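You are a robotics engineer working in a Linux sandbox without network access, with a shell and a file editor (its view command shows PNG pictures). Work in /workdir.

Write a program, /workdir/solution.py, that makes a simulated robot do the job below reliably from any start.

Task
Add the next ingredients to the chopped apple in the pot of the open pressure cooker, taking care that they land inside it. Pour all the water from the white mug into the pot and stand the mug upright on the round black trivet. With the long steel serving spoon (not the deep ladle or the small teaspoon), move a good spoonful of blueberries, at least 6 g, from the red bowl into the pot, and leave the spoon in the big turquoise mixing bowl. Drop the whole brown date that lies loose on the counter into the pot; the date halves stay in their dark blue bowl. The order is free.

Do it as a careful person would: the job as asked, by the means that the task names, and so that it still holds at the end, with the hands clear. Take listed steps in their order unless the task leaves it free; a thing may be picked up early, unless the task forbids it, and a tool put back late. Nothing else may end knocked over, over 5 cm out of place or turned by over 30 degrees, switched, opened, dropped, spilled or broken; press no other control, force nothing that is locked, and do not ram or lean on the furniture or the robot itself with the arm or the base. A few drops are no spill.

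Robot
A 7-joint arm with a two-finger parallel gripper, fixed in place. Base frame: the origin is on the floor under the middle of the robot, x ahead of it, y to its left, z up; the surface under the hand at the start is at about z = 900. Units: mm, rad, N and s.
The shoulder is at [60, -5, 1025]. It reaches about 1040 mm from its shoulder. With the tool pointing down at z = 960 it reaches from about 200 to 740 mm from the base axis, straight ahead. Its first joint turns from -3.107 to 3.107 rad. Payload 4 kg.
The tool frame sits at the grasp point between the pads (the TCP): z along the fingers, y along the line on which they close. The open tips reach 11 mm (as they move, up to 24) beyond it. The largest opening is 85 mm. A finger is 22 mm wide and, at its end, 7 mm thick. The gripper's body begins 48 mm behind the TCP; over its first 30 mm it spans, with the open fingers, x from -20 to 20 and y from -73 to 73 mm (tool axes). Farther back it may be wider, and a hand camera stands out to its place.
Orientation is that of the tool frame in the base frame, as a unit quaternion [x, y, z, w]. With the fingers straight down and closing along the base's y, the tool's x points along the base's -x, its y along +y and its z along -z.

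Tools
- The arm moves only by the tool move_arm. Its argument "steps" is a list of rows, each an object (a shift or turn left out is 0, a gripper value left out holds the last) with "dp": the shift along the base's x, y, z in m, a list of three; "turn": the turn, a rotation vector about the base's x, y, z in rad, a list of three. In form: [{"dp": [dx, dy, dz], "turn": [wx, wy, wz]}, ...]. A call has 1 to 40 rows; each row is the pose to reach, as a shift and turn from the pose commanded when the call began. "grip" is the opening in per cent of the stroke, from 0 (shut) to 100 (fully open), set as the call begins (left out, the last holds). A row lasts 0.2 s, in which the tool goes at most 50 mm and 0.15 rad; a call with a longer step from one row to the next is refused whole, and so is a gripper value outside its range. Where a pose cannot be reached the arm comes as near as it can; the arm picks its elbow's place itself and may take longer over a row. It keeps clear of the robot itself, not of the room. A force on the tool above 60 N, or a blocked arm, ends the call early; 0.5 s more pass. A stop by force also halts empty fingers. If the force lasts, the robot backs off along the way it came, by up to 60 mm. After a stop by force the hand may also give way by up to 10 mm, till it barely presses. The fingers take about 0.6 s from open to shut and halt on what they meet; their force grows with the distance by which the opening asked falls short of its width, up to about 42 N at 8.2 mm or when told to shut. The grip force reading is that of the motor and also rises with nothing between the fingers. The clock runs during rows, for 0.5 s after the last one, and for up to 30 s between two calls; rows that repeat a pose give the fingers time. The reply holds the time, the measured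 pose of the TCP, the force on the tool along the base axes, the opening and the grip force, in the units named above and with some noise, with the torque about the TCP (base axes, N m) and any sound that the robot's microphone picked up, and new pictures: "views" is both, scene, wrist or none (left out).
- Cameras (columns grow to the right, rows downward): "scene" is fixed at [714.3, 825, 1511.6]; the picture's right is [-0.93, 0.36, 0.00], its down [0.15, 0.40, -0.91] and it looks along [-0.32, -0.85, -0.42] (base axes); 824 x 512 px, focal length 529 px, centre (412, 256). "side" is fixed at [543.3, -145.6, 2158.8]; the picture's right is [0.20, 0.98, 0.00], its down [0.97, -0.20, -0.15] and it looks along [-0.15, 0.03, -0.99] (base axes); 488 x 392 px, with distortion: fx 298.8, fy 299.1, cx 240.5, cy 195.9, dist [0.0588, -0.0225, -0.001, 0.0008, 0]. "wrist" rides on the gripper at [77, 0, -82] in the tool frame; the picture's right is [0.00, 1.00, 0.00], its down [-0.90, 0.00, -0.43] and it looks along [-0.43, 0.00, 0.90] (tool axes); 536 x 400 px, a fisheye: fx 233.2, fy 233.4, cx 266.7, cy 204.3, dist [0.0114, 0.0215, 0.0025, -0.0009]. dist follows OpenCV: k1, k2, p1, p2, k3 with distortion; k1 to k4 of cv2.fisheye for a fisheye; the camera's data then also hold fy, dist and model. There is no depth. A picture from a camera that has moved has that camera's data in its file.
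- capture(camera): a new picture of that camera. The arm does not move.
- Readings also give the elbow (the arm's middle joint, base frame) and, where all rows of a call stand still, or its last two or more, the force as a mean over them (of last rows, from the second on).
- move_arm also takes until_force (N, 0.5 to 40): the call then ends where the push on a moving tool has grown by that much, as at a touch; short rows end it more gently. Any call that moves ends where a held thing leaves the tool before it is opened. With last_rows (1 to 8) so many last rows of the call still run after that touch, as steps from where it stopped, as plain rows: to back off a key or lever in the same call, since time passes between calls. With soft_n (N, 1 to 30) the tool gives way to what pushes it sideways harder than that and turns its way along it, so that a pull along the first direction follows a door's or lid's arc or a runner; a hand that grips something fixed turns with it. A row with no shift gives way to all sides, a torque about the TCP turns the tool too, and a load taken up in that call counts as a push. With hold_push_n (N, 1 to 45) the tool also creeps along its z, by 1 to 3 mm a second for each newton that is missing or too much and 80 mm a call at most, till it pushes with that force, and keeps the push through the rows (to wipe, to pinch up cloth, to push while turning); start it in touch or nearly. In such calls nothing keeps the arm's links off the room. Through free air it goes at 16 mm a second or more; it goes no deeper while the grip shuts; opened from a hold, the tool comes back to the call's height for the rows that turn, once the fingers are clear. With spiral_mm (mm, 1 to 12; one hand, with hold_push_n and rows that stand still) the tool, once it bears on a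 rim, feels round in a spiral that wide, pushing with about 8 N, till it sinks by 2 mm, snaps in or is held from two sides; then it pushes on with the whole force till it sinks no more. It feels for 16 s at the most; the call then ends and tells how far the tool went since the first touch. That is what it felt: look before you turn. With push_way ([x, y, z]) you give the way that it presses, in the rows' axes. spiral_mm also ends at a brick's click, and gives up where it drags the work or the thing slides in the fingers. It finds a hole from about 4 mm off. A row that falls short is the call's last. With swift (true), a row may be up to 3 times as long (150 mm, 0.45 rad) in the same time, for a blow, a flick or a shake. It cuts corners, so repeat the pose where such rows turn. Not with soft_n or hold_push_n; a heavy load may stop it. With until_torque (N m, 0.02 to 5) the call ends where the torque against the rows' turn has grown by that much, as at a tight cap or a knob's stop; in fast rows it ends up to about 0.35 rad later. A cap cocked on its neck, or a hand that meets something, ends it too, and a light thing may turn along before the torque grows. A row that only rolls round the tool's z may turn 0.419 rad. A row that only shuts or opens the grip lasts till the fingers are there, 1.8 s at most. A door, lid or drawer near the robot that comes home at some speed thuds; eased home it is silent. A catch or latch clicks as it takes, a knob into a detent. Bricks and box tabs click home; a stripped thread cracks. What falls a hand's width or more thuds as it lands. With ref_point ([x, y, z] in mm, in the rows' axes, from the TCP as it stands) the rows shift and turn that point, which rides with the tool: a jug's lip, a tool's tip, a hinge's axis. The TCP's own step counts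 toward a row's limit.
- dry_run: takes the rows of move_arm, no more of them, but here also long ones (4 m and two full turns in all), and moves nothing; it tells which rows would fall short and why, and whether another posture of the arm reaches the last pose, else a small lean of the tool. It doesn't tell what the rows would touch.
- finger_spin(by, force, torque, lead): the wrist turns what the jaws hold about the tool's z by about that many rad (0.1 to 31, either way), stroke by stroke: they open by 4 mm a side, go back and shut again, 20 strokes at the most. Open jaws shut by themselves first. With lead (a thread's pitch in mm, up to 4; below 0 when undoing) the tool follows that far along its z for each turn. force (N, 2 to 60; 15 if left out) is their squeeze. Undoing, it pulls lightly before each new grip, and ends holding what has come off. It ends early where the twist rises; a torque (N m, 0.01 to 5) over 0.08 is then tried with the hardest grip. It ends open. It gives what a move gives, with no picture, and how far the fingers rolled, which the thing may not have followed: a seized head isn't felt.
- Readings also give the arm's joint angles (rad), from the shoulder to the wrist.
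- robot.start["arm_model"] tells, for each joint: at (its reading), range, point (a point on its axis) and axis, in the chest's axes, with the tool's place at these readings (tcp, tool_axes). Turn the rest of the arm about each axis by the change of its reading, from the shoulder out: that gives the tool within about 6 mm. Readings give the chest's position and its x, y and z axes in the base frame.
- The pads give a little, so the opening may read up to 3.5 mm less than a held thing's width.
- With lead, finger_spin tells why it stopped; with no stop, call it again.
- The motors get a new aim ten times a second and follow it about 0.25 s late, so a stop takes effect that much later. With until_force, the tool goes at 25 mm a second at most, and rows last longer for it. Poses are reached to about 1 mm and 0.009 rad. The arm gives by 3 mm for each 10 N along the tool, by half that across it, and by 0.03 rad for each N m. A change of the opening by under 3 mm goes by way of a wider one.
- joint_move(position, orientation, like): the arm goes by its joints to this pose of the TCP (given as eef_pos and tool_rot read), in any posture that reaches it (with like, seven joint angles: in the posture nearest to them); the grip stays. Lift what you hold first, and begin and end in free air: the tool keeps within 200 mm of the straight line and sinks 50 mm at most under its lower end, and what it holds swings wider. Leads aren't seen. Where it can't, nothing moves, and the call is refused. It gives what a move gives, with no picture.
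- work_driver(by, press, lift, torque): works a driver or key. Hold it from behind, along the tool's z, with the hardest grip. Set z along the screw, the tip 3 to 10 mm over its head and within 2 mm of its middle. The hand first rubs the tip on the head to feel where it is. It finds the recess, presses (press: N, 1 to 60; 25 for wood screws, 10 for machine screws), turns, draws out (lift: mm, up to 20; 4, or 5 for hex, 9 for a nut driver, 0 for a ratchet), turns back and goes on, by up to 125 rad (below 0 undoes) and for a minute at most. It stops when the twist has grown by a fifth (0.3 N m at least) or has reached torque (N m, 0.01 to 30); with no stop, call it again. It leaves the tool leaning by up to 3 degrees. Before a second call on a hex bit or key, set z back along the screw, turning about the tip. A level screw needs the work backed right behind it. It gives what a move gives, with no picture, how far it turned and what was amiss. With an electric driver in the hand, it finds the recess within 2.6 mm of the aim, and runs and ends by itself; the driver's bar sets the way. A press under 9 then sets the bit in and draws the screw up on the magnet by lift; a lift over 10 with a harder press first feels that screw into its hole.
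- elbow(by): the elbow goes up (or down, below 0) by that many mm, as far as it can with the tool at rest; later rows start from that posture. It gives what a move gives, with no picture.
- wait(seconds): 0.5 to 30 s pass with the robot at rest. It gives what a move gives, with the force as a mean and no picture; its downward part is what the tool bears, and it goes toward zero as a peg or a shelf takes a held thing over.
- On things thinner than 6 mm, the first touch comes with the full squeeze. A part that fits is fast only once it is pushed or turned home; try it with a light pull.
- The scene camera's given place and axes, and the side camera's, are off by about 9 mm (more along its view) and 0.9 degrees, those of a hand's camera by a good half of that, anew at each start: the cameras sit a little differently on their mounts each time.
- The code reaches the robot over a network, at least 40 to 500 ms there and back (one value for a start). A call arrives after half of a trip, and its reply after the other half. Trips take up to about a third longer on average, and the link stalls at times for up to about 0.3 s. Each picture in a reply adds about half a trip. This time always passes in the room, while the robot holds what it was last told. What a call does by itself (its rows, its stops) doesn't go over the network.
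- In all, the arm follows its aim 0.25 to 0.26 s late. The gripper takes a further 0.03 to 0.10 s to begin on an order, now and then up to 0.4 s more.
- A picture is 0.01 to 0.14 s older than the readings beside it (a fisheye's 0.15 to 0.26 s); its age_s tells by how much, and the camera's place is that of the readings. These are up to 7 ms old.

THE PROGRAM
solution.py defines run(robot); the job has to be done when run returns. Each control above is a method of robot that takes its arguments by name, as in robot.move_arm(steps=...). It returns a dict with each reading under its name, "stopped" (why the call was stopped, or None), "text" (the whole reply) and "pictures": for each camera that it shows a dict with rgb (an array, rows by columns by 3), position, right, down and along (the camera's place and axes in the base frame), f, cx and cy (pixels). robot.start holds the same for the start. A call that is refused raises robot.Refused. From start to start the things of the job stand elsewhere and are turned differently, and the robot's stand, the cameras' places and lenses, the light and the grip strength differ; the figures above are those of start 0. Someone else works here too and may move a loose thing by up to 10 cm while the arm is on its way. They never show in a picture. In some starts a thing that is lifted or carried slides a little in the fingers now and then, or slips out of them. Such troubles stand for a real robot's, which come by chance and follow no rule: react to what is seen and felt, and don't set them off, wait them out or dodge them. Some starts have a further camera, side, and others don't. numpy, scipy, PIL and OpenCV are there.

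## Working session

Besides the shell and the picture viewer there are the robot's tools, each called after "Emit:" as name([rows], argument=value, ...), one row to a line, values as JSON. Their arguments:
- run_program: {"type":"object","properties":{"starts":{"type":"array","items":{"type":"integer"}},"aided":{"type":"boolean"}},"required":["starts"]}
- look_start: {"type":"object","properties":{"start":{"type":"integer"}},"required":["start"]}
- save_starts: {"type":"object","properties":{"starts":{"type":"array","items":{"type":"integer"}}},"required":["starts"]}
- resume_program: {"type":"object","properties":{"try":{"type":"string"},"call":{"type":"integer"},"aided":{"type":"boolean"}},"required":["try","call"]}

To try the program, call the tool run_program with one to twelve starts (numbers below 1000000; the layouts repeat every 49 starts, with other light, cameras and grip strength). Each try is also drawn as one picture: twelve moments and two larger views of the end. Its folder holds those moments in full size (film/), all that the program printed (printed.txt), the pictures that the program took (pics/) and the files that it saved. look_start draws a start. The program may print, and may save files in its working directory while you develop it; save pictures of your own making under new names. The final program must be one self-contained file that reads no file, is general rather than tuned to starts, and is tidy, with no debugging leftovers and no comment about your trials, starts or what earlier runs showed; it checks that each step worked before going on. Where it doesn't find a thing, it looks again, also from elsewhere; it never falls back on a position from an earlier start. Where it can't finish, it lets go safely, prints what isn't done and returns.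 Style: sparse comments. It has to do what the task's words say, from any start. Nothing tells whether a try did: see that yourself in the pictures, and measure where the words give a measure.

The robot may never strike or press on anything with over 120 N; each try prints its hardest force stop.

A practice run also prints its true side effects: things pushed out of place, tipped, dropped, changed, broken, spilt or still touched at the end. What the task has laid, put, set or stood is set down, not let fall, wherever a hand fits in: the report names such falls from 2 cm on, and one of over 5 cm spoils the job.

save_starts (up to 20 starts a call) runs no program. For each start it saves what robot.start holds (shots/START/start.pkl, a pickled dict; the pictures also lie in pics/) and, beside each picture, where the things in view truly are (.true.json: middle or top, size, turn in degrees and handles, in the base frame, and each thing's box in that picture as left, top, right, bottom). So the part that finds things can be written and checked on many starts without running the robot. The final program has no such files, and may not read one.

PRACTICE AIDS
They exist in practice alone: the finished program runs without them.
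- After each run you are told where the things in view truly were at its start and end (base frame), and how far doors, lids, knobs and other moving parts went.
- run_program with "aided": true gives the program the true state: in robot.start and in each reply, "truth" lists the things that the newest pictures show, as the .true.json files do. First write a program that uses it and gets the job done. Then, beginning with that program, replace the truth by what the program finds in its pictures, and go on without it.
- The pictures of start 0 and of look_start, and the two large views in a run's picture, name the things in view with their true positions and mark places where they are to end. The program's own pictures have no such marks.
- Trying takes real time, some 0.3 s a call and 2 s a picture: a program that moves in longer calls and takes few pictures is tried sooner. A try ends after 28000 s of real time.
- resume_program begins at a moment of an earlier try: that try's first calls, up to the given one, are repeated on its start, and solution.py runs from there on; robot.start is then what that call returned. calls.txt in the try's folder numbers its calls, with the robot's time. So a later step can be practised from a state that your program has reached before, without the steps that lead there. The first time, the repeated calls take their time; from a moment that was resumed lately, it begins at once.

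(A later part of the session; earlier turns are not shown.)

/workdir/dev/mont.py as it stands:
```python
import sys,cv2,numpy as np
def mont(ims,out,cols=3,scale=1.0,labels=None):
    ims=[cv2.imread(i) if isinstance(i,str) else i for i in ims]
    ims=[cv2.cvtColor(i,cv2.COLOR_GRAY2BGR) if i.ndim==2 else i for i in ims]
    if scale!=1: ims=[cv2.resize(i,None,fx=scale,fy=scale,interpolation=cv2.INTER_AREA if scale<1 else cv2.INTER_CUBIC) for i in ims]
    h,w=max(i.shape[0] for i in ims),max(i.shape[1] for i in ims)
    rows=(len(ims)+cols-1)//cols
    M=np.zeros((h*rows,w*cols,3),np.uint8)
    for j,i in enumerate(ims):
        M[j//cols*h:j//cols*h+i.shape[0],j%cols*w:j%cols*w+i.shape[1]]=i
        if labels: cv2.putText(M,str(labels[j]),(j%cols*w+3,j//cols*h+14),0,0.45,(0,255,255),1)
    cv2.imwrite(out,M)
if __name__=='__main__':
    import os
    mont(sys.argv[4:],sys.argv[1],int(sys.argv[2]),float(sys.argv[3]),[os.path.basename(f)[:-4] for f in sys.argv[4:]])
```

Emit:
run_program(starts=[49,56,58,61,63,80,78,85])

```text
start 49: the program ran to its end; ended at 363 s after 154 calls; force stops 0; side effects: none; picture: runs/030_start49/film.png
truly, at the start (base frame, mm): mug middle [292.0, -472.0, 947.0], turned -175.0 degrees; inner pot middle [782.0, -150.0, 1056.0], turned -57.0 degrees; trivet middle [390.0, -30.0, 909.0], turned -90.0 degrees; serving spoon middle [270.0, -250.0, 911.0], turned -90.0 degrees; blueberry bowl middle [493.0, 284.0, 928.0], turned -93.0 degrees; mixing bowl middle [280.0, 140.0, 943.0], turned -90.0 degrees; date middle [344.0, -203.0, 910.0], turned 154.0 degrees; pressure key middle [659.0, -186.0, 1053.0], slid to -0.0 (shut 0.0, open 2.0); steam key middle [659.0, -186.0, 1032.0], slid to -0.0 (shut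 0.0, open 2.0); stop key middle [659.0, -186.0, 1004.0], slid to -0.0 (shut 0.0, open 2.0); spatula middle [567.0, -35.0, 927.0], turned 64.0 degrees; apple piece middle [715.0, -126.0, 1047.0], turned -58.0 degrees; apple piece middle [735.0, -176.0, 1057.0], turned 129.0 degrees; minutes dial middle [669.0, -225.0, 976.0], turned to 0.0 degrees (shut 0.0, open 270.0); simmer key middle [701.0, -249.0, 1053.0], slid to -0.0 (shut 0.0, open 2.0); apple piece middle [741.0, -105.0, 1031.0], turned -137.0 degrees
truly, at the end (base frame, mm): mug middle [405.0, -18.0, 965.0], turned 30.0 degrees; inner pot middle [782.0, -150.0, 1056.0], turned -56.0 degrees; trivet middle [390.0, -30.0, 909.0], turned -90.0 degrees; serving spoon middle [229.0, 186.0, 970.0], turned -43.0 degrees; blueberry bowl middle [493.0, 284.0, 928.0], turned -93.0 degrees; mixing bowl middle [280.0, 140.0, 943.0], turned -90.0 degrees; date middle [813.0, -160.0, 1054.0], turned -48.0 degrees; spatula middle [567.0, -35.0, 927.0], turned 64.0 degrees; pressure key middle [659.0, -186.0, 1053.0], slid to -0.0 (shut 0.0, open 2.0); steam key middle [659.0, -186.0, 1032.0], slid to -0.0 (shut 0.0, open 2.0); stop key middle [659.0, -186.0, 1004.0], slid to -0.0 (shut 0.0, open 2.0); apple piece middle [713.0, -127.0, 1049.0], turned -76.0 degrees; minutes dial middle [669.0, -225.0, 976.0], turned to 0.0 degrees (shut 0.0, open 270.0); date bowl middle [643.0, 92.0, 919.0], turned -90.0 degrees; simmer key middle [701.0, -249.0, 1053.0], slid to -0.0 (shut 0.0, open 2.0); date half middle [653.0, 73.0, 912.0], turned 0.0 degrees
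truly, parts that move: pressure key slides from 0 (shut) to 2 (open) mm: -0 at the start, -0 to -0 on the way, -0 at the end; steam key slides from 0 (shut) to 2 (open) mm: -0 at the start, -0 to -0 on the way, -0 at the end; stop key slides from 0 (shut) to 2 (open) mm: -0 at the start, -0 to -0 on the way, -0 at the end; minutes dial turns from 0 (shut) to 270 (open) degrees: 0 at the start, 0 to 0 on the way, 0 at the end; simmer key slides from 0 (shut) to 2 (open) mm: -0 at the start, -0 to -0 on the way, -0 at the end; warm key slides from 0 (shut) to 2 (open) mm: -0 at the start, -0 to -0 on the way, -0 at the end; start key slides from 0 (shut) to 2 (open) mm: -0 at the start, -0 to -0 on the way, -0 at the end; dial turns from 0 (shut) to 355 (open) degrees: 0 at the start, 0 to 0 on the way, 0 at the end
All done.

start 56: the program ran to its end; ended at 340 s after 151 calls; force stops 0; side effects: none; picture: runs/030_start56/film.png
truly, at the start (base frame, mm): mug middle [368.0, -452.0, 947.0], turned 6.0 degrees; inner pot middle [782.0, -150.0, 1056.0], turned -57.0 degrees; trivet middle [390.0, -30.0, 909.0], turned -90.0 degrees; serving spoon middle [234.0, -336.0, 911.0], turned -100.0 degrees; blueberry bowl middle [480.0, 190.0, 928.0], turned -90.0 degrees; mixing bowl middle [280.0, 140.0, 943.0], turned -90.0 degrees; date middle [348.0, -209.0, 910.0], turned -10.0 degrees; spatula middle [567.0, -35.0, 927.0], turned 64.0 degrees; date bowl middle [643.0, 92.0, 919.0], turned -90.0 degrees; date half middle [653.0, 107.0, 912.0], turned 26.0 degrees; date half middle [653.0, 73.0, 912.0], turned 0.0 degrees; apple piece middle [715.0, -126.0, 1047.0], turned -58.0 degrees; apple piece middle [752.0, -95.0, 1050.0], turned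 -147.0 degrees; apple piece middle [741.0, -105.0, 1031.0], turned -137.0 degrees; pressure key middle [659.0, -186.0, 1053.0], slid to -0.0 (shut 0.0, open 2.0); steam key middle [659.0, -186.0, 1032.0], slid to -0.0 (shut 0.0, open 2.0)
truly, at the end (base frame, mm): mug middle [403.0, -13.0, 965.0], turned 54.0 degrees; inner pot middle [782.0, -150.0, 1056.0], turned -57.0 degrees; trivet middle [390.0, -30.0, 909.0], turned -90.0 degrees; serving spoon middle [220.0, 171.0, 970.0], turned -28.0 degrees; blueberry bowl middle [480.0, 190.0, 928.0], turned -90.0 degrees; mixing bowl middle [280.0, 140.0, 943.0], turned -90.0 degrees; date middle [811.0, -140.0, 1055.0], turned -48.0 degrees; spatula middle [567.0, -35.0, 927.0], turned 64.0 degrees; pressure key middle [659.0, -186.0, 1053.0], slid to -0.0 (shut 0.0, open 2.0); steam key middle [659.0, -186.0, 1032.0], slid to -0.0 (shut 0.0, open 2.0); stop key middle [659.0, -186.0, 1004.0], slid to -0.0 (shut 0.0, open 2.0); apple piece middle [715.0, -126.0, 1047.0], turned -58.0 degrees; minutes dial middle [669.0, -225.0, 976.0], turned to 0.0 degrees (shut 0.0, open 270.0); apple piece middle [717.0, -178.0, 1039.0], turned 75.0 degrees; date bowl middle [643.0, 92.0, 919.0], turned -90.0 degrees; date half middle [653.0, 73.0, 912.0], turned 0.0 degrees
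truly, parts that move: pressure key slides from 0 (shut) to 2 (open) mm: -0 at the start, -0 to -0 on the way, -0 at the end; steam key slides from 0 (shut) to 2 (open) mm: -0 at the start, -0 to -0 on the way, -0 at the end; stop key slides from 0 (shut) to 2 (open) mm: -0 at the start, -0 to -0 on the way, -0 at the end; simmer key slides from 0 (shut) to 2 (open) mm: -0 at the start, -0 to -0 on the way, -0 at the end; minutes dial turns from 0 (shut) to 270 (open) degrees: 0 at the start, 0 to 0 on the way, 0 at the end; warm key slides from 0 (shut) to 2 (open) mm: -0 at the start, -0 to -0 on the way, -0 at the end; start key slides from 0 (shut) to 2 (open) mm: -0 at the start, -0 to -0 on the way, -0 at the end; dial turns from 0 (shut) to 355 (open) degrees: 0 at the start, 0 to 0 on the way, 0 at the end
All done.

start 58: the program ran to its end; ended at 322 s after 159 calls; force stops 0; side effects: none; picture: runs/030_start58/film.png
truly, at the start (base frame, mm): mug middle [309.0, -478.0, 947.0], turned -137.0 degrees; inner pot middle [782.0, -100.0, 1056.0], turned -57.0 degrees; trivet middle [390.0, 20.0, 909.0], turned -90.0 degrees; serving spoon middle [296.0, -234.0, 911.0], turned 74.0 degrees; blueberry bowl middle [480.0, 240.0, 928.0], turned -90.0 degrees; mixing bowl middle [280.0, 190.0, 943.0], turned -90.0 degrees; date middle [243.0, -43.0, 910.0], turned -8.0 degrees; spatula middle [567.0, 15.0, 927.0], turned 64.0 degrees; pressure key middle [659.0, -136.0, 1053.0], slid to -0.0 (shut 0.0, open 2.0); steam key middle [659.0, -136.0, 1032.0], slid to -0.0 (shut 0.0, open 2.0); stop key middle [659.0, -136.0, 1004.0], slid to -0.0 (shut 0.0, open 2.0); minutes dial middle [669.0, -175.0, 976.0], turned to 0.0 degrees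 (shut 0.0, open 270.0); apple piece middle [735.0, -126.0, 1057.0], turned 129.0 degrees; apple piece middle [752.0, -45.0, 1050.0], turned -147.0 degrees; apple piece middle [751.0, -94.0, 1055.0], turned -113.0 degrees; date bowl middle [643.0, 142.0, 919.0], turned -90.0 degrees
truly, at the end (base frame, mm): mug middle [401.0, 40.0, 965.0], turned 64.0 degrees; inner pot middle [782.0, -100.0, 1056.0], turned -57.0 degrees; trivet middle [390.0, 20.0, 909.0], turned -90.0 degrees; serving spoon middle [215.0, 211.0, 970.0], turned -18.0 degrees; blueberry bowl middle [480.0, 240.0, 928.0], turned -90.0 degrees; mixing bowl middle [280.0, 190.0, 943.0], turned -90.0 degrees; date middle [803.0, -94.0, 1052.0], turned -19.0 degrees; spatula middle [567.0, 15.0, 927.0], turned 64.0 degrees; pressure key middle [659.0, -136.0, 1053.0], slid to -0.0 (shut 0.0, open 2.0); steam key middle [659.0, -136.0, 1032.0], slid to -0.0 (shut 0.0, open 2.0); stop key middle [659.0, -136.0, 1004.0], slid to -0.0 (shut 0.0, open 2.0); minutes dial middle [669.0, -175.0, 976.0], turned to 0.0 degrees (shut 0.0, open 270.0); date bowl middle [643.0, 142.0, 919.0], turned -90.0 degrees; date half middle [653.0, 123.0, 912.0], turned 0.0 degrees; warm key middle [701.0, -199.0, 1032.0], slid to -0.0 (shut 0.0, open 2.0); apple piece middle [734.0, -126.0, 1056.0], turned 129.0 degrees
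truly, parts that move: pressure key slides from 0 (shut) to 2 (open) mm: -0 at the start, -0 to -0 on the way, -0 at the end; steam key slides from 0 (shut) to 2 (open) mm: -0 at the start, -0 to -0 on the way, -0 at the end; stop key slides from 0 (shut) to 2 (open) mm: -0 at the start, -0 to -0 on the way, -0 at the end; minutes dial turns from 0 (shut) to 270 (open) degrees: 0 at the start, 0 to 0 on the way, 0 at the end; simmer key slides from 0 (shut) to 2 (open) mm: -0 at the start, -0 to -0 on the way, -0 at the end; dial turns from 0 (shut) to 355 (open) degrees: 0 at the start, 0 to 0 on the way, 0 at the end; warm key slides from 0 (shut) to 2 (open) mm: -0 at the start, -0 to -0 on the way, -0 at the end; start key slides from 0 (shut) to 2 (open) mm: -0 at the start, -0 to -0 on the way, -0 at the end
All done.

start 61: the program ran to its end; ended at 413 s after 196 calls; force stops 0; side effects: none; picture: runs/030_start61/film.png
truly, at the start (base frame, mm): mug middle [437.0, -249.0, 947.0], turned 16.0 degrees; inner pot middle [782.0, -100.0, 1056.0], turned -57.0 degrees; trivet middle [307.0, -3.0, 909.0], turned 1.0 degrees; serving spoon middle [244.0, -255.0, 911.0], turned 75.0 degrees; blueberry bowl middle [523.0, 346.0, 928.0], turned -90.0 degrees; mixing bowl middle [278.0, 241.0, 943.0], turned 87.0 degrees; date middle [350.0, -159.0, 910.0], turned 45.0 degrees; spatula middle [567.0, 15.0, 927.0], turned 64.0 degrees; steam key middle [659.0, -136.0, 1032.0], slid to -0.0 (shut 0.0, open 2.0); stop key middle [659.0, -136.0, 1004.0], slid to -0.0 (shut 0.0, open 2.0); apple piece middle [715.0, -76.0, 1047.0], turned -58.0 degrees; minutes dial middle [669.0, -175.0, 976.0], turned to 0.0 degrees (shut 0.0, open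 270.0); apple piece middle [722.0, -94.0, 1025.0], turned -108.0 degrees; apple piece middle [741.0, -55.0, 1031.0], turned -137.0 degrees; apple piece middle [735.0, -126.0, 1057.0], turned 129.0 degrees; date bowl middle [643.0, 142.0, 919.0], turned -90.0 degrees
truly, at the end (base frame, mm): mug middle [314.0, 18.0, 965.0], turned 59.0 degrees; inner pot middle [782.0, -100.0, 1056.0], turned -57.0 degrees; trivet middle [307.0, -3.0, 909.0], turned 1.0 degrees; serving spoon middle [208.0, 258.0, 971.0], turned -12.0 degrees; blueberry bowl middle [523.0, 346.0, 928.0], turned -90.0 degrees; mixing bowl middle [278.0, 241.0, 943.0], turned 87.0 degrees; date middle [795.0, -85.0, 1056.0], turned 105.0 degrees; spatula middle [567.0, 15.0, 927.0], turned 64.0 degrees; pressure key middle [659.0, -136.0, 1053.0], slid to -0.0 (shut 0.0, open 2.0); steam key middle [659.0, -136.0, 1032.0], slid to -0.0 (shut 0.0, open 2.0); stop key middle [659.0, -136.0, 1004.0], slid to -0.0 (shut 0.0, open 2.0); minutes dial middle [669.0, -175.0, 976.0], turned to 0.0 degrees (shut 0.0, open 270.0); apple piece middle [715.0, -76.0, 1047.0], turned -58.0 degrees
truly, parts that move: steam key slides from 0 (shut) to 2 (open) mm: -0 at the start, -0 to -0 on the way, -0 at the end; stop key slides from 0 (shut) to 2 (open) mm: -0 at the start, -0 to -0 on the way, -0 at the end; minutes dial turns from 0 (shut) to 270 (open) degrees: 0 at the start, 0 to 0 on the way, 0 at the end; pressure key slides from 0 (shut) to 2 (open) mm: -0 at the start, -0 to -0 on the way, -0 at the end; simmer key slides from 0 (shut) to 2 (open) mm: -0 at the start, -0 to -0 on the way, -0 at the end; dial turns from 0 (shut) to 355 (open) degrees: 0 at the start, 0 to 0 on the way, 0 at the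 end; warm key slides from 0 (shut) to 2 (open) mm: -0 at the start, -0 to -0 on the way, -0 at the end; start key slides from 0 (shut) to 2 (open) mm: -0 at the start, -0 to -0 on the way, -0 at the end
The date does not show among the apple, but it is not on the counter.
All done.

start 63: the program ran to its end; ended at 407 s after 188 calls; force stops 0; side effects: none; picture: runs/030_start63/film.png
truly, at the start (base frame, mm): mug middle [291.0, -234.0, 947.0], turned -172.0 degrees; inner pot middle [782.0, -200.0, 1056.0], turned -57.0 degrees; trivet middle [390.0, -80.0, 909.0], turned -90.0 degrees; serving spoon middle [280.0, -491.0, 911.0], turned 58.0 degrees; blueberry bowl middle [480.0, 140.0, 928.0], turned -90.0 degrees; mixing bowl middle [280.0, 90.0, 943.0], turned -90.0 degrees; date middle [426.0, -320.0, 910.0], turned -94.0 degrees; spatula middle [567.0, -85.0, 927.0], turned 64.0 degrees; date bowl middle [643.0, 42.0, 919.0], turned -90.0 degrees; date half middle [653.0, 57.0, 912.0], turned 26.0 degrees; date half middle [653.0, 23.0, 912.0], turned 0.0 degrees; apple piece middle [715.0, -176.0, 1047.0], turned -58.0 degrees; apple piece middle [752.0, -145.0, 1050.0], turned -147.0 degrees; apple piece middle [741.0, -155.0, 1031.0], turned -137.0 degrees; apple piece middle [777.0, -131.0, 1048.0], turned -123.0 degrees; pressure key middle [659.0, -236.0, 1053.0], slid to -0.0 (shut 0.0, open 2.0)
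truly, at the end (base frame, mm): mug middle [405.0, -71.0, 965.0], turned 21.0 degrees; inner pot middle [782.0, -200.0, 1056.0], turned -57.0 degrees; trivet middle [390.0, -80.0, 909.0], turned -90.0 degrees; serving spoon middle [237.0, 145.0, 971.0], turned -52.0 degrees; blueberry bowl middle [480.0, 140.0, 928.0], turned -90.0 degrees; mixing bowl middle [280.0, 90.0, 943.0], turned -90.0 degrees; date middle [815.0, -191.0, 1052.0], turned -85.0 degrees; spatula middle [567.0, -85.0, 927.0], turned 64.0 degrees; pressure key middle [659.0, -236.0, 1053.0], slid to -0.0 (shut 0.0, open 2.0); steam key middle [659.0, -236.0, 1032.0], slid to -0.0 (shut 0.0, open 2.0); stop key middle [659.0, -236.0, 1004.0], slid to -0.0 (shut 0.0, open 2.0); apple piece middle [715.0, -176.0, 1047.0], turned -58.0 degrees; minutes dial middle [669.0, -275.0, 976.0], turned to 0.0 degrees (shut 0.0, open 270.0); date bowl middle [643.0, 42.0, 919.0], turned -90.0 degrees; apple piece middle [722.0, -194.0, 1025.0], turned -107.0 degrees; date half middle [653.0, 23.0, 912.0], turned 0.0 degrees
truly, parts that move: pressure key slides from 0 (shut) to 2 (open) mm: -0 at the start, -0 to -0 on the way, -0 at the end; steam key slides from 0 (shut) to 2 (open) mm: -0 at the start, -0 to -0 on the way, -0 at the end; stop key slides from 0 (shut) to 2 (open) mm: -0 at the start, -0 to -0 on the way, -0 at the end; minutes dial turns from 0 (shut) to 270 (open) degrees: 0 at the start, 0 to 0 on the way, 0 at the end; simmer key slides from 0 (shut) to 2 (open) mm: -0 at the start, -0 to -0 on the way, -0 at the end; warm key slides from 0 (shut) to 2 (open) mm: -0 at the start, -0 to -0 on the way, -0 at the end; start key slides from 0 (shut) to 2 (open) mm: -0 at the start, -0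 to -0 on the way, -0 at the end; dial turns from 0 (shut) to 355 (open) degrees: 0 at the start, 0 to 0 on the way, 0 at the end
Trouble: the spoon slipped out
All done.

start 80: the program ran to its end; ended at 688 s after 383 calls; force stops 0; side effects: none; picture: runs/030_start80/film.png
truly, at the start (base frame, mm): mug middle [291.0, -444.0, 947.0], turned -86.0 degrees; inner pot middle [782.0, -100.0, 1056.0], turned -57.0 degrees; trivet middle [390.0, 20.0, 909.0], turned -90.0 degrees; serving spoon middle [323.0, -190.0, 911.0], turned 177.0 degrees; blueberry bowl middle [480.0, 240.0, 928.0], turned -90.0 degrees; mixing bowl middle [280.0, 190.0, 943.0], turned -90.0 degrees; date middle [346.0, -261.0, 910.0], turned -151.0 degrees; pressure key middle [659.0, -136.0, 1053.0], slid to -0.0 (shut 0.0, open 2.0); steam key middle [659.0, -136.0, 1032.0], slid to -0.0 (shut 0.0, open 2.0); stop key middle [659.0, -136.0, 1004.0], slid to -0.0 (shut 0.0, open 2.0); apple piece middle [715.0, -76.0, 1047.0], turned -58.0 degrees; spatula middle [567.0, 15.0, 927.0], turned 64.0 degrees; apple piece middle [717.0, -128.0, 1040.0], turned 76.0 degrees; simmer key middle [701.0, -199.0, 1053.0], slid to -0.0 (shut 0.0, open 2.0); minutes dial middle [669.0, -175.0, 976.0], turned to 0.0 degrees (shut 0.0, open 270.0); apple piece middle [735.0, -126.0, 1057.0], turned 129.0 degrees
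truly, at the end (base frame, mm): mug middle [392.0, 41.0, 965.0], turned 89.0 degrees; inner pot middle [782.0, -100.0, 1056.0], turned -57.0 degrees; trivet middle [390.0, 20.0, 909.0], turned -90.0 degrees; serving spoon middle [422.0, 168.0, 952.0], turned 59.0 degrees; blueberry bowl middle [481.0, 242.0, 928.0], turned -87.0 degrees; mixing bowl middle [280.0, 190.0, 943.0], turned -90.0 degrees; date middle [803.0, -88.0, 1052.0], turned 4.0 degrees
truly, parts that move: pressure key slides from 0 (shut) to 2 (open) mm: -0 at the start, -0 to -0 on the way, -0 at the end; steam key slides from 0 (shut) to 2 (open) mm: -0 at the start, -0 to -0 on the way, -0 at the end; stop key slides from 0 (shut) to 2 (open) mm: -0 at the start, -0 to -0 on the way, -0 at the end; simmer key slides from 0 (shut) to 2 (open) mm: -0 at the start, -0 to -0 on the way, -0 at the end; minutes dial turns from 0 (shut) to 270 (open) degrees: 0 at the start, 0 to 0 on the way, 0 at the end; dial turns from 0 (shut) to 355 (open) degrees: 0 at the start, 0 to 0 on the way, 0 at the end; warm key slides from 0 (shut) to 2 (open) mm: -0 at the start, -0 to -0 on the way, -0 at the end; start key slides from 0 (shut) to 2 (open) mm: -0 at the start, -0 to -0 on the way, -0 at the end
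Trouble: the spoon slipped out
Trouble: the spoon sat badly between the pads
Trouble: the spoon was not found
Trouble: the spoon was not found
Trouble: the spoon was not found
Trouble: the spoon was not found
Trouble: the spoon was not found
Trouble: the spoon was not found
Not done: spoon blueberries into the pot; leave the spoon in the mixing bowl

start 78: the program ran to its end; ended at 424 s after 195 calls; force stops 0; side effects: none; picture: runs/030_start78/film.png
truly, at the start (base frame, mm): mug middle [377.0, -376.0, 947.0], turned 95.0 degrees; inner pot middle [782.0, -150.0, 1056.0], turned -57.0 degrees; trivet middle [390.0, -30.0, 909.0], turned -90.0 degrees; serving spoon middle [270.0, -250.0, 911.0], turned -90.0 degrees; blueberry bowl middle [502.0, 288.0, 928.0], turned -90.0 degrees; mixing bowl middle [280.0, 140.0, 943.0], turned -90.0 degrees; date middle [344.0, -254.0, 910.0], turned 108.0 degrees; pressure key middle [659.0, -186.0, 1053.0], slid to -0.0 (shut 0.0, open 2.0); steam key middle [659.0, -186.0, 1032.0], slid to -0.0 (shut 0.0, open 2.0); stop key middle [659.0, -186.0, 1004.0], slid to -0.0 (shut 0.0, open 2.0); spatula middle [567.0, -35.0, 927.0], turned 64.0 degrees; apple piece middle [735.0, -176.0, 1057.0], turned 129.0 degrees; minutes dial middle [669.0, -225.0, 976.0], turned to 0.0 degrees (shut 0.0, open 270.0); apple piece middle [752.0, -95.0, 1050.0], turned -147.0 degrees; apple piece middle [751.0, -144.0, 1055.0], turned -113.0 degrees; apple piece middle [746.0, -199.0, 1041.0], turned 93.0 degrees
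truly, at the end (base frame, mm): mug middle [390.0, -14.0, 965.0], turned 93.0 degrees; inner pot middle [782.0, -150.0, 1056.0], turned -57.0 degrees; trivet middle [390.0, -30.0, 909.0], turned -90.0 degrees; serving spoon middle [228.0, 188.0, 971.0], turned -42.0 degrees; blueberry bowl middle [502.0, 288.0, 928.0], turned -91.0 degrees; mixing bowl middle [280.0, 140.0, 943.0], turned -90.0 degrees; date middle [814.0, -145.0, 1052.0], turned 99.0 degrees; spatula middle [567.0, -35.0, 927.0], turned 64.0 degrees; pressure key middle [659.0, -186.0, 1053.0], slid to -0.0 (shut 0.0, open 2.0); steam key middle [659.0, -186.0, 1032.0], slid to -0.0 (shut 0.0, open 2.0); stop key middle [659.0, -186.0, 1004.0], slid to -0.0 (shut 0.0, open 2.0); minutes dial middle [669.0, -225.0, 976.0], turned to 0.0 degrees (shut 0.0, open 270.0); date bowl middle [643.0, 92.0, 919.0], turned -90.0 degrees; date half middle [653.0, 73.0, 912.0], turned 0.0 degrees; date half middle [653.0, 107.0, 912.0], turned 26.0 degrees; simmer key middle [701.0, -249.0, 1053.0], slid to -0.0 (shut 0.0, open 2.0)
truly, parts that move: pressure key slides from 0 (shut) to 2 (open) mm: -0 at the start, -0 to -0 on the way, -0 at the end; steam key slides from 0 (shut) to 2 (open) mm: -0 at the start, -0 to -0 on the way, -0 at the end; stop key slides from 0 (shut) to 2 (open) mm: -0 at the start, -0 to -0 on the way, -0 at the end; minutes dial turns from 0 (shut) to 270 (open) degrees: 0 at the start, 0 to 0 on the way, 0 at the end; simmer key slides from 0 (shut) to 2 (open) mm: -0 at the start, -0 to -0 on the way, -0 at the end; warm key slides from 0 (shut) to 2 (open) mm: -0 at the start, -0 to -0 on the way, -0 at the end; start key slides from 0 (shut) to 2 (open) mm: -0 at the start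, -0 to -0 on the way, -0 at the end; dial turns from 0 (shut) to 355 (open) degrees: 0 at the start, 0 to 0 on the way, 0 at the end
The date does not show among the apple, but it is not on the counter.
All done.

start 85: the program ran to its end; ended at 319 s after 158 calls; force stops 0; side effects: none; picture: runs/030_start85/film.png
truly, at the start (base frame, mm): mug middle [465.0, -574.0, 947.0], turned -117.0 degrees; inner pot middle [832.0, -200.0, 1056.0], turned -57.0 degrees; trivet middle [440.0, -80.0, 909.0], turned -90.0 degrees; serving spoon middle [303.0, -392.0, 911.0], turned 100.0 degrees; blueberry bowl middle [530.0, 140.0, 928.0], turned -90.0 degrees; mixing bowl middle [330.0, 90.0, 943.0], turned -90.0 degrees; date middle [480.0, -274.0, 910.0], turned -1.0 degrees; spatula middle [617.0, -85.0, 927.0], turned 64.0 degrees; date bowl middle [693.0, 42.0, 919.0], turned -90.0 degrees; date half middle [703.0, 57.0, 912.0], turned 26.0 degrees; date half middle [703.0, 23.0, 912.0], turned 0.0 degrees; apple piece middle [765.0, -176.0, 1047.0], turned -58.0 degrees; apple piece middle [802.0, -145.0, 1050.0], turned -147.0 degrees; apple piece middle [791.0, -155.0, 1031.0], turned -137.0 degrees; pressure key middle [709.0, -236.0, 1053.0], slid to -0.0 (shut 0.0, open 2.0); steam key middle [709.0, -236.0, 1032.0], slid to -0.0 (shut 0.0, open 2.0)
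truly, at the end (base frame, mm): mug middle [455.0, -70.0, 965.0], turned 32.0 degrees; inner pot middle [832.0, -200.0, 1056.0], turned -57.0 degrees; trivet middle [440.0, -80.0, 909.0], turned -90.0 degrees; serving spoon middle [276.0, 135.0, 971.0], turned -41.0 degrees; blueberry bowl middle [530.0, 140.0, 928.0], turned -90.0 degrees; mixing bowl middle [330.0, 90.0, 943.0], turned -90.0 degrees; date middle [853.0, -188.0, 1054.0], turned -2.0 degrees; spatula middle [617.0, -85.0, 927.0], turned 64.0 degrees; pressure key middle [709.0, -236.0, 1053.0], slid to -0.0 (shut 0.0, open 2.0); steam key middle [709.0, -236.0, 1032.0], slid to -0.0 (shut 0.0, open 2.0); stop key middle [709.0, -236.0, 1004.0], slid to -0.0 (shut 0.0, open 2.0); apple piece middle [765.0, -176.0, 1047.0], turned -58.0 degrees; date bowl middle [693.0, 42.0, 919.0], turned -90.0 degrees; minutes dial middle [719.0, -275.0, 976.0], turned to 0.0 degrees (shut 0.0, open 270.0); date half middle [703.0, 23.0, 912.0], turned 0.0 degrees; apple piece middle [772.0, -194.0, 1025.0], turned -107.0 degrees
truly, parts that move: pressure key slides from 0 (shut) to 2 (open) mm: -0 at the start, -0 to -0 on the way, -0 at the end; steam key slides from 0 (shut) to 2 (open) mm: -0 at the start, -0 to -0 on the way, -0 at the end; stop key slides from 0 (shut) to 2 (open) mm: -0 at the start, -0 to -0 on the way, -0 at the end; dial turns from 0 (shut) to 355 (open) degrees: 0 at the start, 0 to 0 on the way, 0 at the end; minutes dial turns from 0 (shut) to 270 (open) degrees: 0 at the start, 0 to 0 on the way, 0 at the end; simmer key slides from 0 (shut) to 2 (open) mm: -0 at the start, -0 to -0 on the way, -0 at the end; warm key slides from 0 (shut) to 2 (open) mm: -0 at the start, -0 to -0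 on the way, -0 at the end; start key slides from 0 (shut) to 2 (open) mm: -0 at the start, -0 to -0 on the way, -0 at the end
All done.
```

```bash
cd /workdir; grep -l "leant\|hardest press" runs/030*/log.txt; for d in runs/030_start*; do echo $d $(grep -h "COUNT\|WEIGHT\|DATE\|LAID" $d/log.txt | sed -E 's/([0-9]\.[0-9]{3})[0-9]+/\1/g' | tr '\n' ';'); done; grep -n "TROUBLE\|PROPPED\|HELD\|COUNT" runs/030_start80/log.txt | cut -c1-260 | head -40
```

```text
runs/030_start49 DATE 0.027 0.052;COUNT 20;COUNT 0;LAID 0.814;WEIGHT 4.61 3.01;
runs/030_start56 DATE 0.031 0.058;COUNT 19;COUNT 0;LAID 0.804;WEIGHT 4.41 2.88;
runs/030_start58 DATE 0.031 0.061;COUNT 16;COUNT 0;LAID 0.793;WEIGHT 4.58 2.86;
runs/030_start61 DATE 0.037 0.036;COUNT 22;COUNT 0;LAID 0.811;WEIGHT 4.6 2.93;
runs/030_start63 DATE 0.028 0.057;COUNT 20;COUNT 0;LAID 0.807;WEIGHT 4.57 2.73;
runs/030_start78 DATE 0.057 0.061;COUNT 21;COUNT 0;LAID 0.824;WEIGHT 4.62 2.72;
runs/030_start80 DATE 0.031 0.064;WEIGHT 4.43 3.07;
runs/030_start85 DATE 0.031 0.050;COUNT 19;COUNT 0;LAID 0.827;WEIGHT 4.64 2.89;
74:HELD take spoon spoon score 0.61 slide 0.9 
76:TROUBLE the spoon slipped out
94:PROPPED Place(p=array([ 321.17666275, -190.50232387, 1012.18757697]), yaw=3.092986916858822, score=0, pitch=0.0) None None
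117:HELD take spoon spoon score 0.57 slide 0.0 
127:HELD near red bowl spoon score 0.64 slide 51.4 
132:HELD near red bowl spoon score 0.42 slide 0.0 
138:TROUBLE the spoon sat badly between the pads
175:TROUBLE the spoon was not found
195:TROUBLE the spoon was not found
207:TROUBLE the spoon was not found
238:HELD take mug mug score 0.69 slide 3.4 
244:HELD near pot mug score 0.67 slide 7.0 
264:HELD near trivet mug score 0.82 slide 7.3 
266:HELD stand mug score 0.78 slide 5.9 
300:TROUBLE the spoon was not found
315:TROUBLE the spoon was not found
336:TROUBLE the spoon was not found
```

```bash
cd /workdir; sed -n 56,176p runs/030_start80/log.txt | cut -c1-200 | sed -E 's/ M\[[^]]*\]//; s/ q\[[^]]*\]//' ; cat dev/sh.py
```

```text
  #57 move t117 p[664.6, -86.0, 1257.2] h-8 l35 b-0 F[0.1, 0.0, 0.2] w52.0 f0.1 
DATE 0.03142799437046051 0.06405139714479446
  #59 move t118 p[664.8, -86.1, 1257.0] h-8 l35 b-0 F[-0.5, 0.8, 1.1] w34.1 f0.2 
  #60 join t122 p[393.9, -87.1, 1226.0] h-63 l20 b0 F[-0.2, 0.4, 0.6] w34.1 f0.2 
  #61 join t124 p[305.0, -74.3, 1215.2] h-81 l15 b0 F[-0.7, -0.5, -0.9] w34.1 f0.0 
  #62 move t126 p[305.6, -75.1, 1159.3] h-81 l15 b-0 F[-0.6, -0.7, 0.1] w34.1 f0.2 
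SEEN find spoon spoon [ 321.8 -190.7  900. ] yaw 177 score 0.62 
  #64 move t129 p[306.5, -74.5, 1213.5] h-81 l15 b0 F[-0.4, 0.4, -0.6] w34.1 f0.1 
  #65 join t133 p[324.4, -149.0, 1095.1] h-149 l29 b-0 F[0.7, 0.5, -0.6] w34.1 f0.1 
  #66 join t135 p[325.3, -191.6, 1034.9] h177 l35 b-0 F[0.5, 0.1, -0.1] w34.1 f0.1 
  #67 move t136 p[324.5, -191.1, 1010.0] h177 l35 b0 F[0.8, 0.0, -1.0] w34.1 f0.1 
SEEN near spoon spoon [ 321.5 -190.1  900. ] yaw 177 score 0.59 
  #69 move t139 p[324.8, -188.5, 968.2] h177 l35 b0 F[-0.1, -0.2, -1.1] w34.1 f0.0 
SEEN take spoon spoon [ 321.6 -190.1  900. ] yaw 177 score 0.59 
  #71 move t141 p[325.0, -191.3, 929.0] h177 l35 b0 F[-0.3, 0.0, -0.5] w34.1 f0.1 
SEEN take spoon spoon [ 322.  -189.6  900. ] yaw 177 score 0.60 
  #73 move t143 p[325.0, -191.3, 929.3] h177 l35 b-0 F[-0.5, -0.8, 0.7] w10.0 f25.6 
  #74 move t145 p[324.4, -190.4, 968.5] h177 l35 b-0 F[0.0, -0.1, -0.4] w10.0 f25.8 
HELD take spoon spoon score 0.61 slide 0.9 
  #76 move t147 p[324.6, -190.9, 1041.5] h177 l35 b-0 F[0.2, 0.6, 0.0] w0.0 f20.1 
TROUBLE the spoon slipped out
  #78 move t148 p[324.6, -190.9, 1041.1] h177 l35 b-0 F[0.3, 0.4, -0.1] w33.7 f0.0 
  #79 join t151 p[266.7, -201.4, 1123.2] h-138 l29 b-0 F[-0.1, -0.2, 0.3] w33.7 f0.1 
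  #80 join t155 p[211.9, -199.9, 1204.8] h-93 l24 b0 F[-0.5, -0.5, -0.1] w33.7 f0.0 
REFUSED joint_move it found no way there; nothing moved
  dry every row is in reach
  #82 move t157 p[174.3, -192.5, 1264.9] h-59 l20 b-0 F[-0.7, 0.2, 0.2] w33.7 f0.0 
  #83 move t160 p[174.6, -191.8, 1142.2] h-59 l20 b-0 F[-0.6, -1.2, 1.0] w33.7 f0.0 
  #85 move t163 p[175.3, -191.7, 1265.1] h-59 l20 b-0 F[-0.3, -0.2, 0.1] w33.7 f0.0 
REFUSED joint_move it found no way there; nothing moved
  dry every row is in reach
  #87 move t165 p[276.7, -50.1, 1266.6] h-13 l20 b0 F[0.3, -0.4, -0.1] w33.7 f0.0 
  #88 move t168 p[277.4, -50.0, 1141.1] h-13 l20 b-0 F[-0.3, 0.0, -0.3] w33.7 f0.1 
  #90 move t170 p[276.6, -49.3, 1267.1] h-13 l20 b-0 F[1.2, 0.2, 0.2] w33.7 f0.0 
REFUSED joint_move it found no way there; nothing moved
  dry every row is in reach
  #92 move t172 p[289.4, -167.9, 1141.8] h-36 l15 b0 F[1.1, 0.2, -0.2] w33.7 f0.1 
  #93 move t174 p[288.8, -166.2, 1142.0] h-36 l15 b0 F[0.7, -0.1, -0.7] w33.7 f0.0 
PROPPED Place(p=array([ 321.17666275, -190.50232387, 1012.18757697]), yaw=3.092986916858822, score=0, pitch=0.0) None None
  #95 move t179 p[289.4, -167.3, 1264.0] h-36 l15 b0 F[0.5, -0.4, -0.7] w33.7 f0.1 
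  #96 join t184 p[220.5, -203.2, 1225.3] h-0 l15 b0 F[-0.1, 0.4, 0.4] w33.7 f0.1 
  #97 join t185 p[203.0, -209.0, 1215.1] h9 l15 b-0 F[1.1, -0.7, 0.4] w33.7 f0.0 
  #98 move t187 p[203.4, -208.7, 1158.2] h9 l15 b-0 F[-0.8, 0.2, 0.2] w33.7 f0.0 
SEEN find spoon spoon [ 348.5 -184.1  900. ] yaw 177 score 0.73 
REFUSED joint_move it found no way there; nothing moved
  dry every row is in reach
  #101 move t191 p[238.3, -210.2, 1127.9] h-39 l20 b-0 F[0.2, -0.8, 0.3] w33.7 f0.0 
REFUSED joint_move it found no way there; nothing moved
  dry every row is in reach
  #103 move t194 p[257.2, -209.8, 1111.8] h-63 l22 b-0 F[0.1, 0.2, 0.0] w33.7 f0.1 
  #104 join t200 p[285.0, -205.7, 1088.7] h-99 l26 b-0 F[0.4, 0.6, -0.9] w33.7 f0.0 
  #105 join t203 p[332.6, -191.9, 1051.2] h-159 l32 b0 F[0.4, -0.3, -0.4] w33.7 f0.1 
  #106 join t205 p[351.6, -184.6, 1035.1] h177 l35 b0 F[-0.3, 0.1, -0.4] w33.7 f0.0 
  #107 move t206 p[352.1, -184.5, 1008.5] h177 l35 b0 F[0.2, 0.1, 0.3] w33.7 f0.0 
SEEN near spoon spoon [ 350.5 -184.1  900. ] yaw 178 score 0.53 
  #109 move t209 p[354.0, -183.3, 970.1] h178 l35 b-0 F[0.5, 0.3, 0.1] w33.7 f0.2 
SEEN take spoon spoon [ 347. -182.  900.] yaw 178 score 0.51 
  #111 move t212 p[353.4, -184.5, 929.0] h178 l35 b0 F[0.6, 0.1, -0.6] w33.7 f0.1 
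SEEN take spoon spoon [ 352.2 -182.8  900. ] yaw 179 score 0.43 
  #113 move t213 p[353.5, -184.5, 929.1] h178 l35 b0 F[0.8, 0.1, -0.2] w10.5 f25.8 
  #114 move t215 p[353.9, -184.7, 968.7] h178 l35 b0 F[1.0, -0.4, -0.2] w10.5 f25.8 
HELD take spoon spoon score 0.57 slide 0.0 
  #116 move t218 p[352.5, -183.6, 1039.2] h178 l35 b0 F[-0.2, -0.9, -0.9] w10.1 f25.4 
  #117 join t221 p[420.1, -93.9, 1063.3] h-96 l35 b0 F[0.8, -1.0, -0.9] w10.1 f26.4 
  #118 join t223 p[446.1, -27.2, 1076.7] h-45 l35 b0 F[-0.6, 0.6, -0.3] w10.1 f25.6 
  #119 join t226 p[456.6, 20.9, 1085.9] h-11 l35 b0 F[0.0, 0.0, -0.6] w10.1 f25.0 
  #120 join t229 p[459.2, 45.8, 1090.8] h6 l35 b0 F[0.6, -0.4, -1.1] w10.1 f26.1 
  #121 join t233 p[460.7, 96.1, 1099.6] h40 l35 b0 F[-0.2, 1.1, -0.1] w2.2 f20.7 
  #122 join t235 p[455.5, 147.9, 1108.9] h74 l35 b-0 F[1.0, -0.7, -0.9] w2.2 f20.7 
  #123 move t237 p[455.7, 148.1, 1020.0] h75 l35 b-0 F[0.4, 0.0, -0.2] w2.2 f20.1 
SEEN near red bowl red bowl [481.1 237.  900. ] yaw 0 score 0.74 
HELD near red bowl spoon score 0.64 slide 51.4 
  #125 move t240 p[454.9, 149.3, 1075.4] h75 l35 b-0 F[0.7, 0.0, -1.3] w2.2 f20.8 
  #126 join t242 p[436.4, 152.0, 1038.0] h63 l56 b21 F[1.0, -0.3, -0.2] w2.2 f20.8 
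  #127 move t243 p[436.7, 152.1, 1017.6] h63 l56 b21 F[0.8, 0.1, -1.0] w2.2 f20.3 
SEEN near red bowl red bowl [479.5 235.5 900. ] yaw 0 score 0.95 
HELD near red bowl spoon score 0.42 slide 0.0 
  #129 move t245 p[434.0, 150.2, 1018.5] h63 l56 b21 F[0.0, -0.5, -1.3] w2.2 f20.7 
  #130 move t248 p[434.2, 150.4, 975.6] h63 l56 b21 F[-1.0, -1.8, -0.2] w2.2 f20.7 stopped in row 11: the force on the tool changed by as m
  #131 wait t249 p[434.4, 150.6, 975.8] h63 l56 b21 F[-0.1, -0.4, -1.1] w2.2 f20.6 
  #132 move t250 p[434.2, 150.4, 976.7] h63 l56 b21 F[-1.0, -0.4, 2.2] w33.7 f0.1 
  #133 move t253 p[433.4, 149.3, 1085.7] h63 l56 b21 F[-0.2, 0.1, -0.4] w34.1 f0.1 
TROUBLE the spoon sat badly between the pads
  #135 move t254 p[433.4, 149.3, 1085.5] h63 l56 b21 F[-0.1, 0.2, -0.6] w34.1 f0.2 
  #136 join t257 p[406.0, 167.4, 1103.8] h41 l46 b16 F[-0.5, 0.4, -0.3] w34.1 f0.1 
  #137 join t259 p[392.5, 175.2, 1112.5] h31 l41 b13 F[-0.5, 0.9, -0.1] w34.1 f0.2 
  #138 join t262 p[378.8, 182.5, 1121.9] h21 l36 b11 F[0.1, 0.5, 1.6] w34.1 f0.0 
  #139 join t265 p[351.1, 194.6, 1140.0] h-1 l26 b5 F[0.8, -0.7, 0.6] w34.1 f0.0 
  #140 join t267 p[323.4, 203.4, 1158.1] h-22 l15 b0 F[-0.4, 1.0, 0.3] w34.1 f0.0 
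  #141 move t269 p[323.0, 205.0, 1159.3] h-22 l15 b0 F[-0.4, 0.0, -0.1] w34.1 f0.1 
  #143 move t272 p[322.4, 203.7, 1263.9] h-22 l15 b0 F[-0.9, 0.0, -0.1] w34.1 f0.0 
  #144 join t276 p[362.3, 139.8, 1218.2] h18 l15 b0 F[-1.1, 0.1, -0.2] w34.1 f0.1 
  #145 join t280 p[385.5, 67.5, 1170.5] h58 l15 b0 F[0.2, 0.5, 0.0] w34.1 f0.0 
  #146 join t282 p[389.3, 48.3, 1159.0] h68 l15 b-0 F[0.5, 0.4, 0.4] w34.1 f0.0 
  #147 move t283 p[389.8, 49.1, 1157.9] h68 l15 b0 F[-1.1, 0.6, -0.2] w34.1 f0.0 
  #149 move t286 p[388.9, 48.0, 1266.1] h68 l15 b0 F[0.0, -0.2, -0.1] w34.1 f0.0 
  #150 join t289 p[256.3, -274.4, 1285.4] h-29 l9 b0 F[-0.4, -0.1, 1.5] w34.1 f0.0 
  #151 join t292 p[0.1, -334.4, 1300.5] h-100 l5 b0 F[-0.8, -0.5, -0.1] w34.1 f0.1 
  #152 move t293 p[1.7, -335.2, 1299.2] h-100 l5 b0 F[0.3, 0.9, 0.8] w34.1 f0.1 
  #154 join t296 p[230.3, -294.0, 1299.8] h-60 l5 b0 F[-0.9, 0.4, -0.8] w34.1 f0.1 
  #155 move t298 p[229.7, -294.5, 1300.7] h-60 l5 b0 F[0.0, 0.6, 0.5] w34.1 f0.0 
  #157 join t300 p[379.9, -115.8, 1300.4] h-20 l5 b-0 F[-0.2, 0.9, -0.7] w34.1 f0.1 
  #158 move t302 p[378.3, -116.8, 1299.3] h-20 l5 b0 F[-0.5, -0.1, 1.0] w34.1 f0.1 
  #160 join t305 p[379.3, 117.3, 1299.7] h20 l5 b-0 F[-0.6, -0.2, -0.2] w34.1 f0.0 
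  #161 move t306 p[379.9, 114.9, 1300.0] h20 l5 b0 F[-0.3, 0.5, -0.7] w34.1 f0.1 
  #163 join t309 p[229.9, 295.1, 1299.8] h60 l5 b0 F[0.3, 0.3, 0.0] w34.1 f0.0 
  #164 move t310 p[229.6, 293.3, 1300.3] h60 l5 b-0 F[1.3, 0.4, -0.2] w34.1 f0.2 
  #166 join t312 p[244.6, 300.1, 1307.0] h59 l17 b-0 F[-0.2, 0.1, 0.2] w34.1 f0.0 
  #167 join t314 p[261.6, 306.0, 1313.7] h57 l30 b-0 F[0.9, 0.8, -0.3] w34.1 f0.0 
  #168 join t315 p[277.7, 311.4, 1320.3] h55 l42 b0 F[0.5, 1.2, 0.8] w34.1 f0.0 
  #169 move t317 p[277.8, 310.4, 1320.0] h55 l42 b-0 F[0.5, -0.7, -0.2] w34.1 f0.1 
  #171 join t320 p[426.6, 98.5, 1320.4] h15 l42 b0 F[0.4, 0.9, 0.3] w34.1 f0.0 
  #172 move t321 p[427.0, 98.2, 1319.6] h15 l42 b-0 F[-0.1, -0.1, -0.9] w34.1 f0.1 
  #174 join t324 p[403.8, -161.1, 1319.7] h-25 l42 b0 F[0.7, 0.2, 0.7] w34.1 f0.1 
  #175 move t325 p[404.4, -159.8, 1319.8] h-25 l42 b-0 F[0.2, -0.3, -1.0] w34.1 f0.0 
REFUSED joint_move it found no way there; nothing moved
  dry every row is in reach
  #178 move t328 p[189.9, -357.5, 1321.3] h-70 l42 b0 F[-0.3, -0.4, 0.0] w34.1 f0.2 
  #179 move t330 p[190.5, -356.6, 1319.2] h-70 l42 b-0 F[0.2, -0.2, -0.4] w34.1 f0.1 
TROUBLE the spoon was not found
  #182 move t336 p[190.7, -356.7, 1319.2] h-70 l42 b-0 F[0.0, 0.5, 0.0] w34.1 f0.1 
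# sh.py run out cols scale call...   (call or a-b)
import sys,pickle; sys.path.insert(0,'/workdir/dev')
from mont import mont
import numpy as np
d=pickle.load(open(f'/workdir/runs/{sys.argv[1]}/data.pkl','rb'))
want=[]
for a in sys.argv[5:]:
    want+=list(range(int(a.split('-')[0]),int(a.split('-')[-1])+1))
S=[s for s in d['shots'] if s['call'] in want]
mont([np.ascontiguousarray(s['rgb'][...,::-1]) for s in S],'/workdir/v/'+sys.argv[2]+'.png',int(sys.argv[3]),float(sys.argv[4]),['%d %s'%(s['call'],s['tag']) for s in S])
```

```bash
cd /workdir; python3 dev/sh.py 030_start80 a 3 1.0 68 72 75 99 108 112 115 124 128; python3 dev/sh.py 030_start80 b 3 1.0 134 142 148 159 162 165
```

```text
(no output)
```

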